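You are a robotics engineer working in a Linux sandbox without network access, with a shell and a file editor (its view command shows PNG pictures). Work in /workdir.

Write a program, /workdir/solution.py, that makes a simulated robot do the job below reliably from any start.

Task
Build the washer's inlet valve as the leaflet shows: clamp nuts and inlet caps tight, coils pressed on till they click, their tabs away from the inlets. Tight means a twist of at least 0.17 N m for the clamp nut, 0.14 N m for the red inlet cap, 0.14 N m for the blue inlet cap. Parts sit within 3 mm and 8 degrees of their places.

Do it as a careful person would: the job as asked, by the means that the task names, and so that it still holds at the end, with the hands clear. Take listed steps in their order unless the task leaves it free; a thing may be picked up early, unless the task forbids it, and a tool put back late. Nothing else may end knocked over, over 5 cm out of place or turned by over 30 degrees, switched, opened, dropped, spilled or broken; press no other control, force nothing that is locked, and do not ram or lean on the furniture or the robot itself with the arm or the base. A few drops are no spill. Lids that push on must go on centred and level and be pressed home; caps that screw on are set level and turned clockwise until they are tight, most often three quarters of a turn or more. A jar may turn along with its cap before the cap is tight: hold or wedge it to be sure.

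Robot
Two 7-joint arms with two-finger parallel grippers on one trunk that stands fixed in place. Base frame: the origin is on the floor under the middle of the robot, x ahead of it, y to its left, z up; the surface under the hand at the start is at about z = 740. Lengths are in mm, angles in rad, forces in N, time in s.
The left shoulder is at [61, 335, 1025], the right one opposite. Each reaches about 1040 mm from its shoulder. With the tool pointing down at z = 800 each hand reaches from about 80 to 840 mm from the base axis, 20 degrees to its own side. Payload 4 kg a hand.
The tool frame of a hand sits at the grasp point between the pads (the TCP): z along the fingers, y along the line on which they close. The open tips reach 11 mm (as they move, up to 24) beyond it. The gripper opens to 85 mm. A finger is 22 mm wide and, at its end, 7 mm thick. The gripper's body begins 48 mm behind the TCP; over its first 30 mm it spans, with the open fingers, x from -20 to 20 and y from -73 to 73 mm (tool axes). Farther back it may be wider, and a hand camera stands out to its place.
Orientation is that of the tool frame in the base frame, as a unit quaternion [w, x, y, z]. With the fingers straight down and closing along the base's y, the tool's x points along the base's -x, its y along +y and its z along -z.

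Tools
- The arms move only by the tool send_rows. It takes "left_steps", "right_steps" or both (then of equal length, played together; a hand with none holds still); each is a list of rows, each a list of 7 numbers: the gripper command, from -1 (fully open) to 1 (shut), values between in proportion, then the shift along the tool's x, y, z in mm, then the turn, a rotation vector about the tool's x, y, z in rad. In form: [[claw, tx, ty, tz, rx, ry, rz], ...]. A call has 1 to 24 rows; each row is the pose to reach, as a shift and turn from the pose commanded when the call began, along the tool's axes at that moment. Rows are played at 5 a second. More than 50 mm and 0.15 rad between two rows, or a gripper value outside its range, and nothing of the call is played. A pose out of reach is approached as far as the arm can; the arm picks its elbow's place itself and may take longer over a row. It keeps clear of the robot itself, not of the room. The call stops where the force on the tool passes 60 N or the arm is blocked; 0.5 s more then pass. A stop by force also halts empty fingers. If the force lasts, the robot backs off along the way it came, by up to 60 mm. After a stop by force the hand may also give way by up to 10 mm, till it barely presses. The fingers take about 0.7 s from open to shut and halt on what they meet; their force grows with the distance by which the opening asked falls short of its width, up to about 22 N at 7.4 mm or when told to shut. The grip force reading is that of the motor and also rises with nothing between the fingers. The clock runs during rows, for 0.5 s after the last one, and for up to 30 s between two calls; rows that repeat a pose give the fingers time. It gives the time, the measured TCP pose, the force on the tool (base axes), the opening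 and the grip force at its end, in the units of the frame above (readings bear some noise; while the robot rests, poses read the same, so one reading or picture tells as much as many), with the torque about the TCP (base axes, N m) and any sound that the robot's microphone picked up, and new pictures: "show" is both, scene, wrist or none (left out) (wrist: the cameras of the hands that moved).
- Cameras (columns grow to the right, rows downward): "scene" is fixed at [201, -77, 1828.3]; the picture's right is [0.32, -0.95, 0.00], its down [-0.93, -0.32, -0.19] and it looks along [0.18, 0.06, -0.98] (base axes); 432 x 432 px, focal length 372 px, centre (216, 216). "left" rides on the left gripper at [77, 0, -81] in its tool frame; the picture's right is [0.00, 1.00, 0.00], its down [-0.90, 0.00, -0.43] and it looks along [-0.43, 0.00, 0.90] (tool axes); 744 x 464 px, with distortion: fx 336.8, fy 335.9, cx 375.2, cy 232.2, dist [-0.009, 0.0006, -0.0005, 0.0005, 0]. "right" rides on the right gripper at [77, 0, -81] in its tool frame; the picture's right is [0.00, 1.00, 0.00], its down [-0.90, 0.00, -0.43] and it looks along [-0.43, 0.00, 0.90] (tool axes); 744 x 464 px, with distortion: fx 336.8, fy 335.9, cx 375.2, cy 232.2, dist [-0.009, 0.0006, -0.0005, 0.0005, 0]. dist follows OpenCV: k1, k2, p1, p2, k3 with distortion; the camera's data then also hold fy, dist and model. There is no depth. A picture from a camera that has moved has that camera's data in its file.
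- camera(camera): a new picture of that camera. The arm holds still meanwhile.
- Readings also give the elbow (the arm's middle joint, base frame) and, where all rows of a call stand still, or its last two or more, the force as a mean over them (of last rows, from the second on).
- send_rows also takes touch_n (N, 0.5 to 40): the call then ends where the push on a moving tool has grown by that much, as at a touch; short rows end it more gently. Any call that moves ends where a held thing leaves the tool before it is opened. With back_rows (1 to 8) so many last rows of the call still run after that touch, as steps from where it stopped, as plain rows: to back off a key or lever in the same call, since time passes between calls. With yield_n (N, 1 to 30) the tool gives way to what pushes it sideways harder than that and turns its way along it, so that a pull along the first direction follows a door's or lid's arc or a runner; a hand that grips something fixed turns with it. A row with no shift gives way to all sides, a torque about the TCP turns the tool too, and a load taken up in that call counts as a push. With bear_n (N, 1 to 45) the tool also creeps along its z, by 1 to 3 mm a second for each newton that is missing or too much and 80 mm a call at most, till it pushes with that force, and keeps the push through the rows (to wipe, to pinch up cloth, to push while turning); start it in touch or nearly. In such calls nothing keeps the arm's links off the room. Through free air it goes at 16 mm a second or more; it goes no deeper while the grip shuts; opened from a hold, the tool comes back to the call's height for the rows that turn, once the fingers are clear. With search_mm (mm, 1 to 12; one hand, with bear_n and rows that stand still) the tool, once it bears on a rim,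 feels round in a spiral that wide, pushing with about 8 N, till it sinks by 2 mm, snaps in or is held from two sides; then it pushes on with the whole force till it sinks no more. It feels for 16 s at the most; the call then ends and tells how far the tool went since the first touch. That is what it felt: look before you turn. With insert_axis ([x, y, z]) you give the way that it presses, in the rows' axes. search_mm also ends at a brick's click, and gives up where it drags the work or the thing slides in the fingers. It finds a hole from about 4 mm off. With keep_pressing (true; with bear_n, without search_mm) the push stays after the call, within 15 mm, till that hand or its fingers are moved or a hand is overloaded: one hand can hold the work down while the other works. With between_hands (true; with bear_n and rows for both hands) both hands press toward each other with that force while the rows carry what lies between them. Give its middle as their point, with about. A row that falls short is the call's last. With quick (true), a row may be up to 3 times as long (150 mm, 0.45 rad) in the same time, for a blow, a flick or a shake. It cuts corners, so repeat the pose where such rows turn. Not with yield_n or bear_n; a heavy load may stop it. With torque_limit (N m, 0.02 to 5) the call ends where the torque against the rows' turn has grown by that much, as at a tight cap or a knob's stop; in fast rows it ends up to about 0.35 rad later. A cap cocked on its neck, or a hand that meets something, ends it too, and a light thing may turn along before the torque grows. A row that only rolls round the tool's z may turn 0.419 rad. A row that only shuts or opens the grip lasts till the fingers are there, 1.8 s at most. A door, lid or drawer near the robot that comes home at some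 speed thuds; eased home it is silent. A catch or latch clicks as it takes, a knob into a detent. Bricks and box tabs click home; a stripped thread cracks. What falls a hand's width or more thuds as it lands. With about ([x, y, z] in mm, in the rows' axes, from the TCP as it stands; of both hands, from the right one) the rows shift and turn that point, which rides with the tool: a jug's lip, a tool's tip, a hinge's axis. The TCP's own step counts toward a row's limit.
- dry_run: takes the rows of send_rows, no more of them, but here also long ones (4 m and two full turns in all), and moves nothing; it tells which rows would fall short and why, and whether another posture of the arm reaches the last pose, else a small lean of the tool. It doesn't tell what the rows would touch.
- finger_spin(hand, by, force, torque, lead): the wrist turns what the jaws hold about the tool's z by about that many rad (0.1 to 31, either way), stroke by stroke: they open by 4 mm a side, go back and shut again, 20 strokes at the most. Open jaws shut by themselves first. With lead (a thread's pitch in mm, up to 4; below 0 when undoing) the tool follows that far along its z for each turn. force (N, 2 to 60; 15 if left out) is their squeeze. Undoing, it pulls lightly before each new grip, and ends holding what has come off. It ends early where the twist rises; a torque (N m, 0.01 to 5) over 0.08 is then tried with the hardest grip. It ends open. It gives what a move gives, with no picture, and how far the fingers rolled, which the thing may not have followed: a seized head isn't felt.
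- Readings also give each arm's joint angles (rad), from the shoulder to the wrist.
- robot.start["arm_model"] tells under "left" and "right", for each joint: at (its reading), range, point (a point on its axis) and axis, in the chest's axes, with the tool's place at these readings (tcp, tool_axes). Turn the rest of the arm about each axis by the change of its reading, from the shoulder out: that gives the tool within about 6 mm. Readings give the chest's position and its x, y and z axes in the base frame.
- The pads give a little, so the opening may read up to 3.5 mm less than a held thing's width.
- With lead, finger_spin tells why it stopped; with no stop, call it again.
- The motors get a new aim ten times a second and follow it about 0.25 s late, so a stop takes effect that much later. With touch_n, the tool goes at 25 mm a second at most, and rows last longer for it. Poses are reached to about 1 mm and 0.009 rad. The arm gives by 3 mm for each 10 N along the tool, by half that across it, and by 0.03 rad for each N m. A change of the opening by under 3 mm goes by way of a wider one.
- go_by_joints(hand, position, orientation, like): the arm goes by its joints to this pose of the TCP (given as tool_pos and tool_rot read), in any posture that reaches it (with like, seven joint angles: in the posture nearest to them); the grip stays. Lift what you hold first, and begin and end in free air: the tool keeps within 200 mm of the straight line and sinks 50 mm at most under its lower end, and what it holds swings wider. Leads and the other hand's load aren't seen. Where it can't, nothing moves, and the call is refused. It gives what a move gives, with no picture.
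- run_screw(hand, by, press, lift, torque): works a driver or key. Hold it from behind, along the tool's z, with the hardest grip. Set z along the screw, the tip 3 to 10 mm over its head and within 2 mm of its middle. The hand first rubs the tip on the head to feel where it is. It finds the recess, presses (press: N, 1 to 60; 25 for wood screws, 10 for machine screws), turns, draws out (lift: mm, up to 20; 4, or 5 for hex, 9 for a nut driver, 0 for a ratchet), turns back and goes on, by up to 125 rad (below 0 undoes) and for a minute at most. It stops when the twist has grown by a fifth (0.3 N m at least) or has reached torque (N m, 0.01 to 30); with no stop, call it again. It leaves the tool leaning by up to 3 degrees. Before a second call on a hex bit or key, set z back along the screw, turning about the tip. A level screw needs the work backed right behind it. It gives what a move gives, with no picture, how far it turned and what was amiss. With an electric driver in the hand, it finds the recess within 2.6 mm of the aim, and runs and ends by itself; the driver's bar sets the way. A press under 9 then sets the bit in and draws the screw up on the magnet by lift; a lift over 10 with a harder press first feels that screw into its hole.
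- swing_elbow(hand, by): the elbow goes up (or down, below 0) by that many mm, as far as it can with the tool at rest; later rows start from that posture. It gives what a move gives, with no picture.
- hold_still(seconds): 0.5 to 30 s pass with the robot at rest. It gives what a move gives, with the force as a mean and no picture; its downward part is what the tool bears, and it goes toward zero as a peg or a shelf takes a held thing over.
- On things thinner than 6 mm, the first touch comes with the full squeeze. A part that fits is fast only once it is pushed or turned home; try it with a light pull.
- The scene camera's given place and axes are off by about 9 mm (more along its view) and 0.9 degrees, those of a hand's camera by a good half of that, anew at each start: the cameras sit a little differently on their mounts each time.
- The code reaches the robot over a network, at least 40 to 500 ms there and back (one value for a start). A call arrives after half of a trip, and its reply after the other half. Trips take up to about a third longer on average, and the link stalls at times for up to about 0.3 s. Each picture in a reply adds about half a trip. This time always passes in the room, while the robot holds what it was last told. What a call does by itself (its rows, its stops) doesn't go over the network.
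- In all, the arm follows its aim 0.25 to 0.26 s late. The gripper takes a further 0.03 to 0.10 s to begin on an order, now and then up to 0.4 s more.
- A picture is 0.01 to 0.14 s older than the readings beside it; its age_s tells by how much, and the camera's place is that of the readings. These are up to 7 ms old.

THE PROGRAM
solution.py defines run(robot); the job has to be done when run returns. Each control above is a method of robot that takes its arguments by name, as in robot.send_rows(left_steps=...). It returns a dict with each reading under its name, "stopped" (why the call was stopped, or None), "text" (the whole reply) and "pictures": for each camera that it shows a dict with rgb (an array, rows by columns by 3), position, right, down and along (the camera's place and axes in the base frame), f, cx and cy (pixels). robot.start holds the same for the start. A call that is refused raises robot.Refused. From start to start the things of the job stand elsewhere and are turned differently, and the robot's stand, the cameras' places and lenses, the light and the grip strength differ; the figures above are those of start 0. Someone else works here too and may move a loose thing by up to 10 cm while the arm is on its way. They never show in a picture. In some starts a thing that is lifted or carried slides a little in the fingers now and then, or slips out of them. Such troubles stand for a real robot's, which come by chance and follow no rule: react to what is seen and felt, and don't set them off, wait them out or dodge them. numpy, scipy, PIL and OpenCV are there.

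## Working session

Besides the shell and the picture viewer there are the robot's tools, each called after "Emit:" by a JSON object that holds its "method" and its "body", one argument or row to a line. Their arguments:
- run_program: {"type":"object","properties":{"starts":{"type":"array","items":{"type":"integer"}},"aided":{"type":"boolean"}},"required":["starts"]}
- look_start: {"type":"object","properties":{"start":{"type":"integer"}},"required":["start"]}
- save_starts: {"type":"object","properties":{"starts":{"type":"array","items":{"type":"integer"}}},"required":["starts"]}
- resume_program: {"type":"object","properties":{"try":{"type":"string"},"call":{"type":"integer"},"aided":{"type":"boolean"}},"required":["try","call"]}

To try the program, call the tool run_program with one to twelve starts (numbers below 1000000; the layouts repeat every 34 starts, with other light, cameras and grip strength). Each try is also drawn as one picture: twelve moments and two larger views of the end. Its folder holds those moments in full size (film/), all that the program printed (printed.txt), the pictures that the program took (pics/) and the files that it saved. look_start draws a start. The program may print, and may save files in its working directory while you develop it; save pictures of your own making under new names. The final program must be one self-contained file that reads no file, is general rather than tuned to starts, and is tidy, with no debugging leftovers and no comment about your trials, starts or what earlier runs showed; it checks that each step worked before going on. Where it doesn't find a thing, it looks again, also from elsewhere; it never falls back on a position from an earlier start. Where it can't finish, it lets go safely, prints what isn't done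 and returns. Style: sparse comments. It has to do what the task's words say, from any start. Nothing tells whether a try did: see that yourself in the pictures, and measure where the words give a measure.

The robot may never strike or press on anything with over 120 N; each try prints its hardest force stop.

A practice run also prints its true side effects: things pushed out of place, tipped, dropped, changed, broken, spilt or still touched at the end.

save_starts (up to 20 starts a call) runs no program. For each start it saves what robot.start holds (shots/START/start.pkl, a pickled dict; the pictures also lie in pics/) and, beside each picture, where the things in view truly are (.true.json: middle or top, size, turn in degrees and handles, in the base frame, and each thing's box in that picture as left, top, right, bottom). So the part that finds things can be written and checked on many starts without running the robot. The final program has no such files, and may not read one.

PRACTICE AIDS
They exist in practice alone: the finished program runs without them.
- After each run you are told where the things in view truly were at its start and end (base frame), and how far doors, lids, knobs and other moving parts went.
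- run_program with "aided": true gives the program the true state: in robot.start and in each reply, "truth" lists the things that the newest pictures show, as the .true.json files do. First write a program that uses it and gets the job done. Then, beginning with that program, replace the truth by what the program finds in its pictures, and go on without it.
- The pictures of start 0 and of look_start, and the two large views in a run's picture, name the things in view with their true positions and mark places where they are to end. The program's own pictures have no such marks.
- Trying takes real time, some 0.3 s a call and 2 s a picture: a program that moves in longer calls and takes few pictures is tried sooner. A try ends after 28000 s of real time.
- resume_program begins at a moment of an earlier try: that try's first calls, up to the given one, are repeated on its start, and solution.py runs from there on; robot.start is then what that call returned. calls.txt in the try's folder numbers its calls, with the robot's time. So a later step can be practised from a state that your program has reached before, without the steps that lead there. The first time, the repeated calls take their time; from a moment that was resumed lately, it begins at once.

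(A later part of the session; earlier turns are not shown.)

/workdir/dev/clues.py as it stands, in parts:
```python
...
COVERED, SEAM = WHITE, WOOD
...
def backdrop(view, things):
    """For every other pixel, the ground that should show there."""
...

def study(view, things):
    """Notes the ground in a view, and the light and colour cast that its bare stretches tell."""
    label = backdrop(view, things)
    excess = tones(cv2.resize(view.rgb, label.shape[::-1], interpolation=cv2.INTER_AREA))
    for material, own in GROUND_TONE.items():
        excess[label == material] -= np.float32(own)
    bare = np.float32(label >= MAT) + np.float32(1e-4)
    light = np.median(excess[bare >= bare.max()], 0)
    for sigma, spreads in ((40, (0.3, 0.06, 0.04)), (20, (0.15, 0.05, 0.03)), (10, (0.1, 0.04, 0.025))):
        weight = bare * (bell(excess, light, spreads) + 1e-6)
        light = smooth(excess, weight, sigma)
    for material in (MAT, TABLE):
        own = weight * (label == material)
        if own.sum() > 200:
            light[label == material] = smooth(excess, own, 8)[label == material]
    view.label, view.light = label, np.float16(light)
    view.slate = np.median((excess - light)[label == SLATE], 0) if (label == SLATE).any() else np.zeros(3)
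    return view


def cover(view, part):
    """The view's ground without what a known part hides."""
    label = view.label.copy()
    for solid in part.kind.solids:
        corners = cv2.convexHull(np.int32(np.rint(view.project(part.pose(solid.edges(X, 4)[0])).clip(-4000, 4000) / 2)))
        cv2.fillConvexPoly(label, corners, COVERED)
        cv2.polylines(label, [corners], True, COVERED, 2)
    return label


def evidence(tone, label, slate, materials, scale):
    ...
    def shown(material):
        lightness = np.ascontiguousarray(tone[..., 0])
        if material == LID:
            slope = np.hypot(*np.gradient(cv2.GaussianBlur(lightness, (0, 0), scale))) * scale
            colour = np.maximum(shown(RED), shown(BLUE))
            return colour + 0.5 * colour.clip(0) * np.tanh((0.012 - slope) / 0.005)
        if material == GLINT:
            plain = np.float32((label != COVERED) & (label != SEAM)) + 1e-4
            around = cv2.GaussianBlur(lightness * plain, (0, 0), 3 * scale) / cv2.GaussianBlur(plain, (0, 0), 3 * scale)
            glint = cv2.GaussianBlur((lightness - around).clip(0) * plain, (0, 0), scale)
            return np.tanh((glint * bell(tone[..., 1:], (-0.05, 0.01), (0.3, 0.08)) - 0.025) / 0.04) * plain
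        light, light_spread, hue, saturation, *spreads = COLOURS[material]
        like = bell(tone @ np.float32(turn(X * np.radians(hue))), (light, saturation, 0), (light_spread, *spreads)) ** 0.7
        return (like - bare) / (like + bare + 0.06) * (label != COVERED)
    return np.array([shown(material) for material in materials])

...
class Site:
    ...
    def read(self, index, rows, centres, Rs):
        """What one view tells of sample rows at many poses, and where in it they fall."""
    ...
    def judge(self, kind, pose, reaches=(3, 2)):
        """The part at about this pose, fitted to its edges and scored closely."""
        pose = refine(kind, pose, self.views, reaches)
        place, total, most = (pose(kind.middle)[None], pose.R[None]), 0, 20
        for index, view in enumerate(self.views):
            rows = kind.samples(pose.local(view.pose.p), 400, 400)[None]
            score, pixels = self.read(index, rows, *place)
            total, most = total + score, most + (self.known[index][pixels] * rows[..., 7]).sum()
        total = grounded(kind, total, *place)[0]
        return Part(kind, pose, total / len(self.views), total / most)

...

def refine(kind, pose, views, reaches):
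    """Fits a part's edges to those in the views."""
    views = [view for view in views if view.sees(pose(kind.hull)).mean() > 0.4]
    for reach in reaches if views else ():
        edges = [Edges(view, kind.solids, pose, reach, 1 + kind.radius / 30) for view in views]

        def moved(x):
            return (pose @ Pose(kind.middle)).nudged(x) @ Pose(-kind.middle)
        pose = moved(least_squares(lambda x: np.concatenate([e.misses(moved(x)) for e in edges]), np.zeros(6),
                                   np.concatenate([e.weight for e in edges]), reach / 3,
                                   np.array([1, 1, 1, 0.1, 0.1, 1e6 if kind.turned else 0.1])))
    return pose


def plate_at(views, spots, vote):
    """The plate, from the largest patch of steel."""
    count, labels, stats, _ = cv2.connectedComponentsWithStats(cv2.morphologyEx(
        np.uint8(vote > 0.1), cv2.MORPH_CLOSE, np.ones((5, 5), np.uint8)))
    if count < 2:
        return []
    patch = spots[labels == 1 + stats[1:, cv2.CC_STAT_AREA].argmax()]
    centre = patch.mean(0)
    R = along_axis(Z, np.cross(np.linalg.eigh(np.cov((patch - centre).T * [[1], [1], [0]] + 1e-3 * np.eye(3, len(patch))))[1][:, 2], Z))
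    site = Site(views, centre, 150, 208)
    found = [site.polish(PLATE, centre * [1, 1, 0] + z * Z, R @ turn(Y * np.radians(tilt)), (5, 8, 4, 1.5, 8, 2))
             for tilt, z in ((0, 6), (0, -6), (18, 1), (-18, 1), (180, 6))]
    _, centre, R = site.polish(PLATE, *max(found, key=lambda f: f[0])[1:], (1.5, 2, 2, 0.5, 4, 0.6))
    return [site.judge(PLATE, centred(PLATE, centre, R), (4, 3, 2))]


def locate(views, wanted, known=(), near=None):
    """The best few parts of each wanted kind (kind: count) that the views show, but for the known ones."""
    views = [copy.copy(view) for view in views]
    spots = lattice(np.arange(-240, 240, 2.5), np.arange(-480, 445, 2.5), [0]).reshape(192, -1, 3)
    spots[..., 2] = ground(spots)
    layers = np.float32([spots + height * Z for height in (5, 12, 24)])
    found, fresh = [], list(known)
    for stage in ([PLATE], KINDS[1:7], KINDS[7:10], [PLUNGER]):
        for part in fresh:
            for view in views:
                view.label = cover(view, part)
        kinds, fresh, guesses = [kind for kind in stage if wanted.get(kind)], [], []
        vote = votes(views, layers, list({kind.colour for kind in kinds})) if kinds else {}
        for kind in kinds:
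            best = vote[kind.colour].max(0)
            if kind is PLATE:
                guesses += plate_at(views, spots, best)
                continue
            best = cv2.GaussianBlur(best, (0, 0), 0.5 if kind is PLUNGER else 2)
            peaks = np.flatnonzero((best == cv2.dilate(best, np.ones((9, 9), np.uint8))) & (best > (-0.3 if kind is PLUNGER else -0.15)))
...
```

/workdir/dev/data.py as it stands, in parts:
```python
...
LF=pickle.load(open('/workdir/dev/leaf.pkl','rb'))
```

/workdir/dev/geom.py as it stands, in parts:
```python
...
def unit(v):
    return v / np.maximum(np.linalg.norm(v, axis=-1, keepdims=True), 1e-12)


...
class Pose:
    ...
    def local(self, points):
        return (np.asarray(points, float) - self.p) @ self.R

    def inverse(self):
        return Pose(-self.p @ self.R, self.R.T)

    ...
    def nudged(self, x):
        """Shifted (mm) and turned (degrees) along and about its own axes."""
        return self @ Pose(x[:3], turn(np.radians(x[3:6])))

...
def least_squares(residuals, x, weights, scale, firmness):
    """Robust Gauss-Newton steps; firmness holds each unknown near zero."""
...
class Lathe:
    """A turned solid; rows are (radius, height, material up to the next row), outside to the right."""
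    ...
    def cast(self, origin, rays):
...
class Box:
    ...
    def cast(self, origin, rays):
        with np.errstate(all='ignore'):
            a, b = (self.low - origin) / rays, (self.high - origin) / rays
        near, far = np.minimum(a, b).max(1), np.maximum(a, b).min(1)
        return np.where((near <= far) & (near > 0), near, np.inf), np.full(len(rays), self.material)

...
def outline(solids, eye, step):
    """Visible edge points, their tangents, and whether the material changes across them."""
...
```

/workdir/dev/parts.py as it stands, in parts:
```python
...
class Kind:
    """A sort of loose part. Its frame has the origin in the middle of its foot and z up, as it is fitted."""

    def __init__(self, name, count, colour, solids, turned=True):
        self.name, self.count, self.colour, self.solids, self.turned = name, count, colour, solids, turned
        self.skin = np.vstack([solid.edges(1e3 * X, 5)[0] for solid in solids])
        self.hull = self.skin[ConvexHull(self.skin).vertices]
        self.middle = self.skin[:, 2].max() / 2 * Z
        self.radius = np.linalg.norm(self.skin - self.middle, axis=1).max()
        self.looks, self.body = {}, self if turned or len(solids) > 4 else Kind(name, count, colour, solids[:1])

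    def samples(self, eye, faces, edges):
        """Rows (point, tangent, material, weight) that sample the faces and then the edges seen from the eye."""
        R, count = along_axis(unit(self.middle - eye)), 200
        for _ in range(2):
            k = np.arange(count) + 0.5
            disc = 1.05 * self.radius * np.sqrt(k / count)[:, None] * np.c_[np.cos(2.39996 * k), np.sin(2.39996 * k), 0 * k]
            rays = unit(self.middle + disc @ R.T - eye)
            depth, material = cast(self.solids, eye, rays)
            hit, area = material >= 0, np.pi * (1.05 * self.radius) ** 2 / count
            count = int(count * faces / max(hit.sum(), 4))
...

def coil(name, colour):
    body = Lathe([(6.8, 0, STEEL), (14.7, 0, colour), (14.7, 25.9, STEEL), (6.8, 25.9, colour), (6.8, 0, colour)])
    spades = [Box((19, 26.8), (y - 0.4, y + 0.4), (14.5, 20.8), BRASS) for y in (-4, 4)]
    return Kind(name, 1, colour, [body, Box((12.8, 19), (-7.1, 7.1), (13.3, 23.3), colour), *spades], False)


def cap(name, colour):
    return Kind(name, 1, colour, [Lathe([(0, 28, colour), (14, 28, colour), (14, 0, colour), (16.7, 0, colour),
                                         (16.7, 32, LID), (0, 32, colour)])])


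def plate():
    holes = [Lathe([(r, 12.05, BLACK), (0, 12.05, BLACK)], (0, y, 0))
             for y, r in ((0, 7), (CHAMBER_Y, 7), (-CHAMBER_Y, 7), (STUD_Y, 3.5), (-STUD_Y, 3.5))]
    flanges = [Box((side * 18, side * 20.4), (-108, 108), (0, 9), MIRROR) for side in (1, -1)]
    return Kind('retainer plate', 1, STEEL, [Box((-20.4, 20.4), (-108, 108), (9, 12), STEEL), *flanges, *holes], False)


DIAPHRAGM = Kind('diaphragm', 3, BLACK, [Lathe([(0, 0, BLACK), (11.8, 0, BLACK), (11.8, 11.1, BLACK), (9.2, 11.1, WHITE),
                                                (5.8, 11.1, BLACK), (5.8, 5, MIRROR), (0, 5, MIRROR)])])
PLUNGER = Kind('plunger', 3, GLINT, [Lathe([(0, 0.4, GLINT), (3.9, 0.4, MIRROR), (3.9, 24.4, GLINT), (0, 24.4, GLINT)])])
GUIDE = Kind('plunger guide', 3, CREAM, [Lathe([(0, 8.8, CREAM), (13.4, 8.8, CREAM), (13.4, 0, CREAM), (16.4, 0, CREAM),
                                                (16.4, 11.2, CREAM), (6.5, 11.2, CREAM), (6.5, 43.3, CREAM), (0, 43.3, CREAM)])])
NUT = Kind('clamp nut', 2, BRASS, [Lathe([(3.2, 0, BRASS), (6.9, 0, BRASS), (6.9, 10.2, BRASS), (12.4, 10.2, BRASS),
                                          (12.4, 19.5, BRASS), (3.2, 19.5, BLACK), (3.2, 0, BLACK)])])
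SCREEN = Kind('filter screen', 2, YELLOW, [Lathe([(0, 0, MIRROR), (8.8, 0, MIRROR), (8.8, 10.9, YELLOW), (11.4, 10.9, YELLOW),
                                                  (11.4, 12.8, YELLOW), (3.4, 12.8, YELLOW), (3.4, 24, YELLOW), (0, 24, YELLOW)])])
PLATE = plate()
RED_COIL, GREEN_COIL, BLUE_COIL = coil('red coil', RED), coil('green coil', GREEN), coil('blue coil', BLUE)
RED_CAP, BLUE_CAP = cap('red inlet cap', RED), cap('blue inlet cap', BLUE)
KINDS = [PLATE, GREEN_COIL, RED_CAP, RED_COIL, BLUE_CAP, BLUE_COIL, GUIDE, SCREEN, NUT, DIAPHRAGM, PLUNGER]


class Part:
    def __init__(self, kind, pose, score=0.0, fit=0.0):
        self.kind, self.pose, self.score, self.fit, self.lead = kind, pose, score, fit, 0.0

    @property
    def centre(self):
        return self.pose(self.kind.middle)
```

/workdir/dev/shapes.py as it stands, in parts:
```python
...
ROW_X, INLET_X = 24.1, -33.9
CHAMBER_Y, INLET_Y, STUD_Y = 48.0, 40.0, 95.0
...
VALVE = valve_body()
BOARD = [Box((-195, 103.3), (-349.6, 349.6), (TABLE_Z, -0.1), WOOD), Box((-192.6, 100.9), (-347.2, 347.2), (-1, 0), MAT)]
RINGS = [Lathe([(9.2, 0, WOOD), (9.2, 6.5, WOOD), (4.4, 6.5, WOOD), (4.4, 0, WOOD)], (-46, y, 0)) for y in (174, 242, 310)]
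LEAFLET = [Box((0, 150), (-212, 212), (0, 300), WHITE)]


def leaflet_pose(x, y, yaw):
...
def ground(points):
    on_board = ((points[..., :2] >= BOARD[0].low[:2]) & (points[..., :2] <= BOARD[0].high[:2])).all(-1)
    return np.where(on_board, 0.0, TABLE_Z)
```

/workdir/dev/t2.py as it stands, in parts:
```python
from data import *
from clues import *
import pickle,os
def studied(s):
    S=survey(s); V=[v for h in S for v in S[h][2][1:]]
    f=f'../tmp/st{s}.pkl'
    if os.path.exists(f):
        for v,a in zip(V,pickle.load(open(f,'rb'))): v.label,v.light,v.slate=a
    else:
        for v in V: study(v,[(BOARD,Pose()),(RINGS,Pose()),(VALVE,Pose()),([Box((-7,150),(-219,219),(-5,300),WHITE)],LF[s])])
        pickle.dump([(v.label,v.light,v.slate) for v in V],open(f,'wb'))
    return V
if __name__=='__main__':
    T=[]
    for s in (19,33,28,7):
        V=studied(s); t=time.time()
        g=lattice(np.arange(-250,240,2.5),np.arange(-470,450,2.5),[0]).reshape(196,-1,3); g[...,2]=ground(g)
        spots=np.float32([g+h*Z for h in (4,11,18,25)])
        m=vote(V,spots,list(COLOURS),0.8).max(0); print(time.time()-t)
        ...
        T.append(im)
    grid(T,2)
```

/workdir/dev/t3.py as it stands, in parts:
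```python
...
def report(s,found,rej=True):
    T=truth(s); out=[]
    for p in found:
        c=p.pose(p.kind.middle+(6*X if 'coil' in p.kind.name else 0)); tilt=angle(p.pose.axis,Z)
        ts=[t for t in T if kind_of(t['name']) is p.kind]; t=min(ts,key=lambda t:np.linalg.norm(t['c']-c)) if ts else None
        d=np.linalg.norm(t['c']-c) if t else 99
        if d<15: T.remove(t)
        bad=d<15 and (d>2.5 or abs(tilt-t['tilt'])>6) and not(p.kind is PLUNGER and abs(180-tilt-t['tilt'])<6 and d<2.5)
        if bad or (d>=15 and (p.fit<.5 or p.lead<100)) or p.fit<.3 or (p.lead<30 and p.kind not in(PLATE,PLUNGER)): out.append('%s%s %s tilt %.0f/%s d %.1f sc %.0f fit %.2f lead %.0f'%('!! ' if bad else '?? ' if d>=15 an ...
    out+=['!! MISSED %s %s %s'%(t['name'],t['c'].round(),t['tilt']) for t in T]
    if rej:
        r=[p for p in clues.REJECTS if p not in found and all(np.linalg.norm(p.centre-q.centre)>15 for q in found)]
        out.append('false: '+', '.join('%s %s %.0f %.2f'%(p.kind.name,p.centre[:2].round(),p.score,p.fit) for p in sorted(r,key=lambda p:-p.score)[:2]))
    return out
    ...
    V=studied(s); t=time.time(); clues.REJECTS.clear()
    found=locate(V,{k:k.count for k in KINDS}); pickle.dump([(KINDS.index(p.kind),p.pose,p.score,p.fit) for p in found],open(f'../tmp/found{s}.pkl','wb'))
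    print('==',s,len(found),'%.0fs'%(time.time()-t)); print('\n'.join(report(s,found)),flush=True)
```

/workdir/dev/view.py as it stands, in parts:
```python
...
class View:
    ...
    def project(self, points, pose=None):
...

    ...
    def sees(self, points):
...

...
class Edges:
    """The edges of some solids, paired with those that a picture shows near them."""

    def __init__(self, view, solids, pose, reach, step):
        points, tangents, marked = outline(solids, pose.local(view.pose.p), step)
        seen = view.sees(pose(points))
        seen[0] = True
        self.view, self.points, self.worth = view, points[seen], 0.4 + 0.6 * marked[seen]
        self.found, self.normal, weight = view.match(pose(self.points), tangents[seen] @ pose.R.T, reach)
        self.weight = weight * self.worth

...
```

```bash
cd /workdir/dev; rm ../tmp/st*.pkl; cat > ev.sh <<'E'
#!/bin/bash
python3 t3.py $1 > /tmp/o1 2>&1 & python3 t3.py $2 > /tmp/o2 2>&1; wait; cat /tmp/o1 /tmp/o2 | sed 's/  */ /g; s/\. / /g; s/\.\]/]/g' | head -c ${3:-5500}
E
chmod +x ev.sh; ./ev.sh "19 33 1 2 4 6 8" "28 7 11 16 17 21 25"
```

```text
== 19 19 36s
blue inlet cap [-165 -370 9] tilt 25/- d 99.0 sc 1259 fit 0.74 lead 81
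plunger [-50 222 11] tilt 1/0 d 0.5 sc 106 fit 0.27 lead 1
plunger [142 44 -0] tilt 2/0 d 0.3 sc 97 fit 0.27 lead 0
false: plunger guide [-236 -141] 36 0.12, plunger [-7 44] 20 0.21
== 33 19 35s
false: diaphragm [ 33 -37] 13 0.12, plunger [-37 354] 11 0.09
== 1 19 43s
red inlet cap [ 28 -270 16] tilt 2/- d 99.0 sc 1327 fit 0.83 lead 84
plunger [114 80 -1] tilt 0/0 d 1.0 sc 91 fit 0.25 lead 1
plunger [ 28 406 1] tilt 179/0 d 0.9 sc 63 fit 0.20 lead 0
?? plunger [-5 45 14] tilt 92/- d 99.0 sc 16 fit 0.20 lead 0
!! MISSED steel plunger [117 -18 -8] 90
false: plunger [116 -17] 34 0.07, plunger [53 49] 10 0.10
== 2 19 30s
false: plunger guide [ 53 265] 266 0.16, diaphragm [ 50 -47] 18 0.07
== 4 19 41s
blue inlet cap [ 81 -246 16] tilt 3/- d 99.0 sc 1432 fit 0.80 lead 80
plunger [-81 400 0] tilt 180/0 d 0.6 sc 97 fit 0.30 lead 0
plunger [-208 254 0] tilt 180/0 d 0.2 sc 75 fit 0.20 lead 0
false: diaphragm [-5 41] 63 0.23, plunger [-6 43] 30 0.36
== 6 19 30s
plunger [-85 337 12] tilt 179/0 d 0.3 sc 64 fit 0.28 lead 0
false: diaphragm [-7 41] 62 0.25, plunger [-8 45] 20 0.24
== 8 19 34s
blue inlet cap [-120 -391 6] tilt 90/- d 99.0 sc 1247 fit 0.63 lead 90
plunger [-185 358 -1] tilt 180/0 d 1.0 sc 80 fit 0.22 lead 2
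false: green coil [-87 174] 185 0.10, diaphragm [-113 -362] 134 0.23
== 28 19 38s
plunger [150 205 -0] tilt 1/0 d 0.4 sc 115 fit 0.29 lead 1
plunger [ 91 299 12] tilt 1/0 d 0.5 sc 110 fit 0.29 lead 1
plunger [ 35 369 -0] tilt 179/0 d 0.4 sc 75 fit 0.21 lead 0
false: diaphragm [ 0 42] 40 0.17, diaphragm [38 6] 30 0.17
== 7 19 37s
plunger [113 71 -1] tilt 1/0 d 0.9 sc 79 fit 0.23 lead 1
plunger [136 329 0] tilt 2/0 d 0.6 sc 62 fit 0.18 lead 3
false: red coil [144 135] 147 0.13, red inlet cap [140 134] 97 0.07
== 11 19 42s
red inlet cap [ 55 -231 16] tilt 3/- d 99.0 sc 1648 fit 0.86 lead 80
false: diaphragm [-5 42] 41 0.15, plunger [-5 46] 33 0.30
== 16 19 37s
blue inlet cap [ 125 -249 10] tilt 158/- d 99.0 sc 1366 fit 0.67 lead 24
plunger [146 310 -0] tilt 179/0 d 0.4 sc 107 fit 0.29 lead 3
plunger [-192 187 12] tilt 3/0 d 0.4 sc 90 fit 0.26 lead 1
plunger [-30 374 0] tilt 179/0 d 0.4 sc 68 fit 0.20 lead 1
false: blue coil [-16 188] 42 0.02, diaphragm [ 2 43] 38 0.18
== 17 19 34s
blue inlet cap [ 103 -293 16] tilt 4/- d 99.0 sc 1407 fit 0.83 lead 96
red coil [-220 -254 4] tilt 24/25 d 0.5 sc 681 fit 0.74 lead 11
plunger [-21 384 -1] tilt 2/0 d 0.7 sc 83 fit 0.24 lead 3
plunger [-79 401 0] tilt 180/0 d 0.4 sc 73 fit 0.20 lead 1
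false: green coil [ 65 151] 97 0.05, blue coil [ 65 151] 74 0.04
== 21 19 29s
red inlet cap [ 130 -232 5] tilt 2/- d 99.0 sc 1425 fit 0.84 lead 51
plunger [-76 364 -0] tilt 179/0 d 0.3 sc 95 fit 0.28 lead 0
plunger [-117 380 0] tilt 179/0 d 0.4 sc 94 fit 0.28 lead 2
false: green coil [-87 212] 121 0.07, plunger guide [ -29 -283] 51 0.03
== 25 19 33s
red inlet cap [ -38 -269 16] tilt 2/- d 99.0 sc 1477 fit 0.85 lead 52
plunger [-216 293 -0] tilt 4/0 d 0.2 sc 85 fit 0.24 lead 2
false: diaphragm [-5 41] 32 0.13, plunger [52 -1] 15 0.16
```

```bash
cd /workdir/dev; python3 - <<'E'
s=open('clues.py').read()
s=s.replace("colour = np.maximum(shown(RED), shown(BLUE))","colour = np.max([shown(RED), shown(BLUE), 0.8 * shown(STEEL)], 0)")
s=s.replace("        return (like - bare) / (like + bare + 0.06) * (label != COVERED)\n","        return ((like - bare) / (like + bare + 0.06)).clip(-0.4 if material == MIRROR else -1) * (label != COVERED)\n")
a=s.index("def refine("); b=s.index("def plate_at")
s=s[:a]+'''def refine(kind, pose, views, reaches, screens=(), pivot=None, firmness=None):
    """Fits a part's edges to those in the views by moving it about a pivot. Also gives the share that fits."""
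    views, share = [view for view in views if view.sees(pose(kind.hull)).mean() > 0.15], 0.0
    firmness = np.array(firmness or (1, 1, 1, 0.1, 0.1, 1e6 if kind.turned else 0.1))
    for reach in reaches if views else ():
        edges = [Edges(view, kind.solids, pose, reach, 1 + kind.radius / 30, screens) for view in views]
        about = pivot or pose @ Pose(kind.middle)
        own = about.inverse() @ pose

        def misses(x):
            return np.concatenate([e.misses(about.nudged(x) @ own) for e in edges])
        weights = np.concatenate([e.weight for e in edges])
        x = least_squares(misses, np.zeros(6), weights, reach / 3, firmness)
        pose, share = about.nudged(x) @ own, weights @ np.exp(-0.5 * misses(x) ** 2) / sum(e.worth.sum() for e in edges)
    return pose, share


'''+s[b:]
s=s.replace("pose = refine(kind, pose, self.views, reaches)","pose = refine(kind, pose, self.views, reaches)[0]")
s=s.replace("def study(view, things):","def study(view, leaflet):").replace("label = backdrop(view, things)","label = backdrop(view, [(BOARD, Pose()), (RINGS, Pose()), (VALVE, Pose()), (LEAFLET_RIM, leaflet)])")
s=s.replace('''def cover(view, part):
    """The view's ground without what a known part hides."""
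    label = view.label.copy()
    for solid in part.kind.solids:
        corners = cv2.convexHull(np.int32(np.rint(view.project(part.pose(solid.edges(X, 4)[0])).clip(-4000, 4000) / 2)))
        cv2.fillConvexPoly(label, corners, COVERED)
        cv2.polylines(label, [corners], True, COVERED, 2)
    return label
''','''def covered(view, parts):
    """The view, with what known parts hide left out of its ground."""
    view = copy.copy(view)
    view.label = view.label.copy()
    for part in parts:
        for piece in part.kind.pieces:
            corners = cv2.convexHull(np.int32(np.rint(view.project(part.pose(piece)).clip(-4000, 4000) / 2)))
            cv2.fillConvexPoly(view.label, corners, COVERED)
            cv2.polylines(view.label, [corners], True, COVERED, 2)
    return view
''')
s=s.replace("    views = [copy.copy(view) for view in views]\n","").replace('''        for part in fresh:
            for view in views:
                view.label = cover(view, part)
''','''        views = [covered(view, fresh) for view in views]
''').replace("known=(), near=None","known=()")
open('clues.py','w').write(s)

s=open('shapes.py').read()
s=s.replace("LEAFLET = [Box((0, 150), (-212, 212), (0, 300), WHITE)]\n","LEAFLET = [Box((0, 150), (-212, 212), (0, 300), WHITE)]\nLEAFLET_RIM = [Box((-7, 150), (-219, 219), (-5, 300), WHITE)]\n")
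open('shapes.py','w').write(s)

s=open('view.py').read()
s=s.replace('''    def __init__(self, view, solids, pose, reach, step):
        points, tangents, marked = outline(solids, pose.local(view.pose.p), step)
        seen = view.sees(pose(points))
''','''    def __init__(self, view, solids, pose, reach, step, screens=()):
        eye = view.pose.p
        points, tangents, marked = outline(solids, pose.local(eye), step)
        seen, sight = view.sees(pose(points)), pose(points) - eye
        for others, place in screens:
            seen &= cast(others, place.local(eye), unit(sight) @ place.R)[0] > np.linalg.norm(sight, axis=1) - 2
''')
open('view.py','w').write(s)

s=open('parts.py').read()
s=s.replace('''    """A sort of loose part. Its frame has the origin in the middle of its foot and z up, as it is fitted."""

    def __init__(self, name, count, colour, solids, turned=True):
        self.name, self.count, self.colour, self.solids, self.turned = name, count, colour, solids, turned
        self.skin = np.vstack([solid.edges(1e3 * X, 5)[0] for solid in solids])
''','''    """A sort of loose part. Its frame has the origin in the middle of its foot and z up, as it is fitted.

    bands are the (radius, bottom, top) stretches that the fingers may hold; for fitting they hold the first,
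    with their tips at the height 'tips'. 'lying' is the tilt at which the part rests on its side.
    """

    def __init__(self, name, colour, solids, bands=(), tips=0, lying=90, turned=True):
        self.name, self.colour, self.solids, self.turned = name, colour, solids, turned
        self.bands, self.tips, self.lying = bands, tips, lying
        self.pieces = [solid.edges(1e3 * X, 5)[0] for solid in solids]
        self.skin = np.vstack(self.pieces)
''').replace("self.looks, self.body = {}, self if turned or len(solids) > 4 else Kind(name, count, colour, solids[:1])","self.looks, self.body = {}, self if turned else Kind(name, colour, solids[:1])")
a=s.index("def coil(")
s=s[:a]+'''def coil(name, colour):
    body = Lathe([(6.8, 0, STEEL), (14.7, 0, colour), (14.7, 25.9, STEEL), (6.8, 25.9, colour), (6.8, 0, colour)])
    spades = [Box((19, 26.8), (y - 0.4, y + 0.4), (14.5, 20.8), BRASS) for y in (-4, 4)]
    return Kind(name, colour, [body, Box((12.8, 19), (-7.1, 7.1), (13.3, 23.3), colour), *spades],
                [(15, 2, 24)], 8, turned=False)


def cap(name, colour):
    return Kind(name, colour, [Lathe([(0, 28, colour), (14, 28, colour), (14, 0, colour), (16.7, 0, colour),
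                                      (16.7, 32, LID), (0, 32, LID)])], [(17.2, 1, 31)], 19)


def plate():
    holes = [Lathe([(r, 12.05, BLACK), (0, 12.05, BLACK)], (0, y, 0))
             for y, r in ((0, 7), (CHAMBER_Y, 7), (-CHAMBER_Y, 7), (STUD_Y, 3.5), (-STUD_Y, 3.5))]
    flanges = [Box((side * 18, side * 20.4), (-108, 108), (0, 9), MIRROR) for side in (1, -1)]
    return Kind('retainer plate', STEEL, [Box((-20.4, 20.4), (-108, 108), (9, 12), STEEL), *flanges, *holes],
                [(20.4, 0, 12)], 2, turned=False)


DIAPHRAGM = Kind('diaphragm', BLACK, [Lathe([
    (0, 0, BLACK), (11.8, 0, BLACK), (11.8, 11.1, BLACK), (9.2, 11.1, WHITE), (5.8, 11.1, BLACK), (5.8, 5, MIRROR),
    (0, 5, MIRROR)])], [(11.9, 0, 11)], 4.7)
PLUNGER = Kind('plunger', GLINT, [Lathe([
    (0, 0.4, GLINT), (3.9, 0.4, MIRROR), (3.9, 24.4, GLINT), (0, 24.4, GLINT)])], [(4, 1, 24)], 10)
GUIDE = Kind('plunger guide', CREAM, [Lathe([
    (0, 8.8, CREAM), (13.4, 8.8, CREAM), (13.4, 0, CREAM), (16.4, 0, CREAM), (16.4, 11.2, CREAM), (6.5, 11.2, CREAM),
    (6.5, 43.3, CREAM), (0, 43.3, CREAM)])], [(6.5, 12, 42), (16.4, 0, 11)], 20, 107)
NUT = Kind('clamp nut', BRASS, [Lathe([
    (3.2, 0, BRASS), (6.9, 0, BRASS), (6.9, 10.2, BRASS), (12.4, 10.2, BRASS), (12.4, 19.5, BRASS), (3.2, 19.5, BLACK),
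    (3.2, 0, BLACK)])], [(12.4, 10.2, 19.5), (6.9, 0, 10)], 8)
SCREEN = Kind('filter screen', YELLOW, [Lathe([
    (0, 0, MIRROR), (8.8, 0, MIRROR), (8.8, 10.9, YELLOW), (11.4, 10.9, YELLOW), (11.4, 12.8, YELLOW),
    (3.4, 12.8, YELLOW), (3.4, 24, YELLOW), (0, 24, YELLOW)])], [(3.4, 13, 24), (8.8, 0, 10.5)], 15, 77)
PLATE = plate()
RED_COIL, GREEN_COIL, BLUE_COIL = coil('red coil', RED), coil('green coil', GREEN), coil('blue coil', BLUE)
RED_CAP, BLUE_CAP = cap('red inlet cap', RED), cap('blue inlet cap', BLUE)
KINDS = [PLATE, GREEN_COIL, RED_CAP, RED_COIL, BLUE_CAP, BLUE_COIL, GUIDE, SCREEN, NUT, DIAPHRAGM, PLUNGER]


class Part:
    """A part at a pose. score, fit and lead (over the same part upside down) tell how well pictures bear it out."""

    def __init__(self, kind, pose, score=0.0, fit=0.0):
        self.kind, self.pose, self.score, self.fit, self.lead = kind, pose, score, fit, 0.0
        self.centre = pose(kind.middle)


def leaflet_steps():
    """The parts at their places, in the leaflet's order."""
    rows = [(kind, ROW_X, y, z) for kind, z in ((DIAPHRAGM, 40.1), (PLUNGER, 45.6), (GUIDE, 43.5))
            for y in (CHAMBER_Y, 0, -CHAMBER_Y)]
    rows += [(PLATE, ROW_X, 0, 46.2), (NUT, ROW_X, STUD_Y, 58.1), (NUT, ROW_X, -STUD_Y, 58.1),
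             (RED_COIL, ROW_X, CHAMBER_Y, 58.5), (GREEN_COIL, ROW_X, 0, 58.5), (BLUE_COIL, ROW_X, -CHAMBER_Y, 58.5),
             (SCREEN, INLET_X, INLET_Y, 33.8), (SCREEN, INLET_X, -INLET_Y, 33.8),
             (RED_CAP, INLET_X, INLET_Y, 31.8), (BLUE_CAP, INLET_X, -INLET_Y, 31.8)]
    return [Part(kind, Pose(place)) for kind, *place in rows]


SEATS = leaflet_steps()
# For what is screwed on: the thread's lead, how far over its seat the thread takes, and the torque to ask for.
THREADS = {NUT: (1.0, 6.6, 0.24), RED_CAP: (2.0, 4.7, 0.21), BLUE_CAP: (2.0, 4.7, 0.21)}
COILS = (RED_COIL, GREEN_COIL, BLUE_COIL)
'''
open('parts.py','w').write(s)
s=open('t2.py').read()
s=s.replace("study(v,[(BOARD,Pose()),(RINGS,Pose()),(VALVE,Pose()),([Box((-7,150),(-219,219),(-5,300),WHITE)],LF[s])])","study(v,LF[s])")
open('t2.py','w').write(s)
s=open('t3.py').read()
s=s.replace("{k:k.count for k in KINDS}","{k:sum(q.kind is k for q in SEATS) for k in KINDS}").replace("or p.fit<.3 or","or p.fit<.22 or").replace("(d>=15 and (p.fit<.5 or p.lead<100))","(d>=15 and (p.fit<.5 or p.lead<40 or not('cap' in p.kind.name or 'nut' in p.kind.name)))")
open('t3.py','w').write(s)
E
./ev.sh "19 33 1 2 4 6 8" "28 7 11 16 17 21 25"
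```

```text
== 19 19 43s
false: plunger guide [-236 -141] 36 0.12, plunger [-5 44] 20 0.21
== 33 19 29s
false: red inlet cap [-235 111] 22 0.06, plunger [-38 354] 11 0.09
== 1 19 31s
plunger [ 28 406 0] tilt 1/0 d 0.3 sc 63 fit 0.20 lead 0
?? plunger [-5 45 15] tilt 93/- d 99.0 sc 17 fit 0.21 lead 1
!! MISSED steel plunger [117 -18 -8] 90
false: plunger [117 -17] 36 0.08, plunger [52 49] 9 0.09
== 2 19 25s
false: plunger guide [ 53 265] 266 0.16, diaphragm [ 50 -47] 18 0.07
== 4 19 29s
plunger [-208 254 0] tilt 180/0 d 0.2 sc 76 fit 0.20 lead 1
false: diaphragm [-5 41] 63 0.23, plunger [-6 43] 30 0.35
== 6 19 29s
false: diaphragm [-7 41] 62 0.25, plunger [-7 44] 19 0.21
== 8 19 26s
plunger [-185 358 -1] tilt 180/0 d 1.0 sc 80 fit 0.22 lead 1
false: green coil [-87 174] 185 0.10, diaphragm [-112 -362] 133 0.24
== 28 19 42s
plunger [ 35 369 -0] tilt 1/0 d 0.6 sc 76 fit 0.21 lead 0
false: diaphragm [ 0 42] 40 0.17, diaphragm [38 6] 30 0.17
== 7 19 31s
plunger [136 329 0] tilt 2/0 d 0.6 sc 67 fit 0.19 lead 1
false: red coil [144 135] 147 0.13, red inlet cap [144 136] 104 0.07
== 11 19 30s
false: diaphragm [-5 42] 41 0.15, plunger [-5 45] 35 0.32
== 16 19 30s
plunger [-30 374 -0] tilt 179/0 d 0.5 sc 69 fit 0.20 lead 1
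false: blue coil [-16 188] 42 0.02, diaphragm [ 2 43] 38 0.18
== 17 19 30s
red coil [-220 -254 4] tilt 24/25 d 0.5 sc 681 fit 0.74 lead 11
plunger [-79 401 0] tilt 180/0 d 0.4 sc 73 fit 0.20 lead 1
false: green coil [ 65 151] 97 0.05, blue coil [ 65 151] 74 0.04
== 21 19 28s
false: green coil [-87 212] 121 0.07, plunger guide [ -29 -283] 51 0.03
== 25 19 29s
false: diaphragm [-5 41] 32 0.13, plunger [52 -1] 15 0.16
```

```bash
cd /workdir/dev && ls -la && cat build.sh && cat geom.py
```

```text
total 204
drwxr-xr-x 2 agent agent  4096 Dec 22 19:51 .
drwxr-xr-x 8 agent agent  4096 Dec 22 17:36 ..
-rw-r--r-- 1 agent agent  5986 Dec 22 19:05 arm.py
-rw-r--r-- 1 agent agent  1991 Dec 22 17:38 base0.py
-rw-r--r-- 1 agent agent  1534 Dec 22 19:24 bg.py
-rwxr-xr-x 1 agent agent   423 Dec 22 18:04 build.sh
-rw-r--r-- 1 agent agent  2043 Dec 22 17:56 cal.pkl
-rw-r--r-- 1 agent agent 10656 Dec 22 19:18 cal2.pkl
-rw-r--r-- 1 agent agent  4372 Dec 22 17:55 calib.py
-rw-r--r-- 1 agent agent 18746 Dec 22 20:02 clues.py
-rw-r--r-- 1 agent agent  2627 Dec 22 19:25 data.py
-rw-r--r-- 1 agent agent   691 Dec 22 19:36 dbg.py
-rwxr-xr-x 1 agent agent   167 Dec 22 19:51 ev.sh
-rw-r--r-- 1 agent agent  4284 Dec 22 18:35 exp1.py
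-rw-r--r-- 1 agent agent  2763 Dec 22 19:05 exp2.py
-rw-r--r-- 1 agent agent  2198 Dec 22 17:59 fitdims.py
-rw-r--r-- 1 agent agent  5132 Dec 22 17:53 fitfix.py
-rw-r--r-- 1 agent agent  3857 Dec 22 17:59 fitparts.py
-rw-r--r-- 1 agent agent   923 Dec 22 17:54 fix.json
-rw-r--r-- 1 agent agent  7784 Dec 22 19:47 geom.py
-rw-r--r-- 1 agent agent  2576 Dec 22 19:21 leaf.pkl
-rw-r--r-- 1 agent agent  6423 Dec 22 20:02 parts.py
-rw-r--r-- 1 agent agent  4321 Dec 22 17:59 po.pkl
-rw-r--r-- 1 agent agent  5563 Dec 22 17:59 po2.pkl
-rw-r--r-- 1 agent agent  5247 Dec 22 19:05 room.py
-rw-r--r-- 1 agent agent  2391 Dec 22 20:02 shapes.py
-rw-r--r-- 1 agent agent  1807 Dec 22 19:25 stats.py
-rw-r--r-- 1 agent agent   606 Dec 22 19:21 t1.py
-rw-r--r-- 1 agent agent  1041 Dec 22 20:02 t2.py
-rw-r--r-- 1 agent agent  1713 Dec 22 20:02 t3.py
-rw-r--r-- 1 agent agent   672 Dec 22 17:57 truevalves.npy
-rw-r--r-- 1 agent agent   944 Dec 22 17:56 valves.npy
-rw-r--r-- 1 agent agent 10151 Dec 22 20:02 view.py
-rw-r--r-- 1 agent agent  3539 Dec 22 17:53 view0.py
#!/bin/bash
cd /workdir/dev; for f in "$@"; do grep -v '#DEV' $f.py; done | cat -s > /tmp/s.py
python3 - <<'P'
import re
s=open('/tmp/s.py').read()
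s=re.sub(r'\n+(?=(def |class |@functools|# -----))',lambda m:'\n\n\n',s)
s=re.sub(r'(@functools[^\n]*)\n\n\n',r'\1\n',s)
s=re.sub(r'(# -----[^\n]*)\n\n\n',r'\1\n\n',s)
open('/workdir/solution.py','w').write(s)
P
cd /workdir; python3 -c "import solution" && wc -l solution.py
"""Builds the washer's inlet valve with two arms, guided by the hand cameras and by touch."""
import copy
import functools

import cv2
import numpy as np
from scipy.spatial import ConvexHull
from scipy.spatial.transform import Rotation

cv2.setNumThreads(1)
X, Y, Z = np.eye(3)
DOWN = np.diag([-1.0, 1.0, -1.0])


class Setback(Exception):
    """A step went wrong in a way that another try may mend."""


# ---------------------------------------------------------------- frames

def unit(v):
    return v / np.maximum(np.linalg.norm(v, axis=-1, keepdims=True), 1e-12)


def turn(vector):
    return cv2.Rodrigues(np.asarray(vector, float))[0]


def spin(degrees):
    return turn(Z * np.radians(degrees))


def turn_between(a, b):
    return Rotation.from_matrix(a.T @ b).as_rotvec()


def angle(a, b):
    return np.degrees(np.arccos(np.clip(unit(a) @ unit(b), -1, 1)))


def heading(v):
    return np.degrees(np.arctan2(v[1], v[0]))


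def along_axis(axis, toward=X):
    """Axes with z on the given axis and x as near as can be to 'toward'."""
    y = unit(np.cross(axis, toward + 1e-6 * np.array([0.3, 0.5, 0.8])))
    return np.stack([np.cross(y, axis), y, np.broadcast_to(axis, y.shape)], -1)


class Pose:
    def __init__(self, p=(0, 0, 0), R=np.eye(3)):
        self.p, self.R = np.array(p, float), np.array(R, float)

    def __call__(self, points):
        return np.asarray(points, float) @ self.R.T + self.p

    def __matmul__(self, other):
        return Pose(self(other.p), self.R @ other.R)

    def local(self, points):
        return (np.asarray(points, float) - self.p) @ self.R

    def inverse(self):
        return Pose(-self.p @ self.R, self.R.T)

    def moved(self, shift):
        return Pose(self.p + shift, self.R)

    def nudged(self, x):
        """Shifted (mm) and turned (degrees) along and about its own axes."""
        return self @ Pose(x[:3], turn(np.radians(x[3:6])))

    @property
    def axis(self):
        return self.R[:, 2]


def lattice(*axes):
    return np.stack(np.meshgrid(*axes, indexing='ij'), -1).reshape(-1, len(axes)).astype(float)


def climb(score, x, spread, rounds=6, count=96):
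    """Cross-entropy search for the best score near x."""
    random = np.random.default_rng(0)
    x, spread = np.array(x, float), np.array(spread, float)
    for _ in range(rounds):
        tries = x + random.standard_normal((count, len(x))) * spread
        tries[0] = x
        best = tries[np.argsort(-score(tries))[:count // 8]]
        x, spread = best.mean(0), 0.7 * best.std(0) + 0.3 * spread
    return x, score(x[None])[0]


def least_squares(residuals, x, weights, scale, firmness):
    """Robust Gauss-Newton steps; firmness holds each unknown near zero."""
    for _ in range(2):
        r = residuals(x)
        J = np.array([(residuals(x + e * 1e-3) - r) / 1e-3 for e in np.eye(len(x))])
        JW = J * weights / (1 + (r / scale) ** 2)
        x = x - np.linalg.solve(JW @ J.T + np.diag(firmness), JW @ r + firmness * x)
    return x


# ---------------------------------------------------------------- shapes

(RED, GREEN, BLUE, YELLOW, BRASS, CREAM, WHITE, BLACK, STEEL, MIRROR, GLINT, LID,
 SLATE, WOOD, MAT, TABLE) = range(16)


class Lathe:
    """A turned solid; rows are (radius, height, material up to the next row), outside to the right."""

    def __init__(self, rows, at=(0, 0, 0), axis=Z):
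        self.pose = Pose(at, along_axis(axis))
        rows = np.array(rows, float)
        self.r, self.z, self.material = rows[:, 0], rows[:, 1], rows[:-1, 2].astype(int)

    def cast(self, origin, rays):
        o, d = self.pose.local(origin), rays @ self.pose.R
        r0, z0, dr, dz = (v[:, None] for v in (self.r[:-1], self.z[:-1], np.diff(self.r), np.diff(self.z)))
        flat = np.abs(dz[:, 0]) < 1e-6
        dd, od, oo = (d[:, :2] ** 2).sum(1), d[:, :2] @ o[:2], o[:2] @ o[:2]
        t = np.empty((len(flat), len(d)))
        with np.errstate(all='ignore'):
            tf = (z0[flat] - o[2]) / d[:, 2]
            s = (np.sqrt(oo + 2 * tf * od + tf * tf * dd) - r0[flat]) / dr[flat]
            t[flat] = np.where((s >= 0) & (s <= 1) & (tf > 0), tf, np.inf)
            k = dr[~flat] / dz[~flat]
            radius = r0[~flat] + k * (o[2] - z0[~flat])
            a, b, c = dd - (k * d[:, 2]) ** 2, od - radius * k * d[:, 2], oo - radius ** 2
            tc = (-b - np.sign(dz[~flat]) * np.sqrt(b * b - a * c)) / a
            s = (o[2] + tc * d[:, 2] - z0[~flat]) / dz[~flat]
            t[~flat] = np.where((s >= 0) & (s <= 1) & (tc > 0), tc, np.inf)
        return t.min(0), self.material[t.argmin(0)]

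    def edges(self, eye, step):
        e = self.pose.local(eye)
        points, tangents = [], []
        for r, z in sorted(set(zip(self.r, self.z))):
            if r > 0:
                a = np.linspace(0, 2 * np.pi, max(10, int(2 * np.pi * r / step)), endpoint=False)
                points.append(np.c_[r * np.cos(a), r * np.sin(a), np.full(len(a), z)])
                tangents.append(np.c_[-np.sin(a), np.cos(a), 0 * a])
        for r0, z0, dr, dz in zip(self.r, self.z, np.diff(self.r), np.diff(self.z)):
            if dz > 1.5:
                c = (r0 + dr / dz * (e[2] - z0)) / max(np.hypot(*e[:2]), 1e-6)
                n = max(1, round(dz / step))
                s = (np.arange(n)[:, None] + 0.5) / n
                for a in np.arctan2(e[1], e[0]) + np.arccos(c) * np.array([1, -1]) if abs(c) < 1 else ():
                    out = np.array([np.cos(a), np.sin(a), 0])
                    points.append((r0 + s * dr) * out + (z0 + s * dz) * Z)
                    tangents.append(np.tile(unit(dr * out + dz * Z), (n, 1)))
        return self.pose(np.vstack(points)), np.vstack(tangents) @ self.pose.R.T


class Box:
    def __init__(self, xs, ys, zs, material):
        self.low, self.high = np.sort(np.array([xs, ys, zs], float)).T
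        self.material = material

    def cast(self, origin, rays):
        with np.errstate(all='ignore'):
            a, b = (self.low - origin) / rays, (self.high - origin) / rays
        near, far = np.minimum(a, b).max(1), np.maximum(a, b).min(1)
        return np.where((near <= far) & (near > 0), near, np.inf), np.full(len(rays), self.material)

    def edges(self, eye, step):
        points, tangents = [], []
        size = self.high - self.low
        for k in range(3):
            n = round(size[k] / step)
            for corner in lattice(*[(0, 1) if width > 1 else [0.5] for width in np.delete(size, k)]):
                s = np.tile(np.insert(corner, k, 0), (n, 1))
                s[:, k] = (np.arange(n) + 0.5) / max(n, 1)
                points.append(self.low + s * size)
                tangents.append(np.tile(np.eye(3)[k], (n, 1)))
        return np.vstack(points), np.vstack(tangents)


def cast(solids, origin, rays):
    """Distance to and material of what each ray meets first (inf and -1 for nothing)."""
    depth, material = np.full(len(rays), np.inf), np.full(len(rays), -1)
    for solid in solids:
        t, m = solid.cast(origin, rays)
        material = np.where(t < depth, m, material)
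        depth = np.minimum(t, depth)
    return depth, material


def outline(solids, eye, step):
    """Visible edge points, their tangents, and whether the material changes across them."""
    points, tangents = (np.vstack(a) for a in zip(*(s.edges(eye, step) for s in solids)))
    distance = np.linalg.norm(points - eye, axis=1)
    across = 0.02 * unit(np.cross(tangents, points - eye))
    depth, material = cast(solids, eye, unit(np.vstack([points + across, points - across]) - eye))
    depth, material = depth.reshape(2, -1) - distance, material.reshape(2, -1)
    seen = (depth.min(0) > -3.5) & (depth.max(0) > -0.6) & (depth.min(0) < 3.5)
    return points[seen], tangents[seen], (material[0] != material[1])[seen]
```

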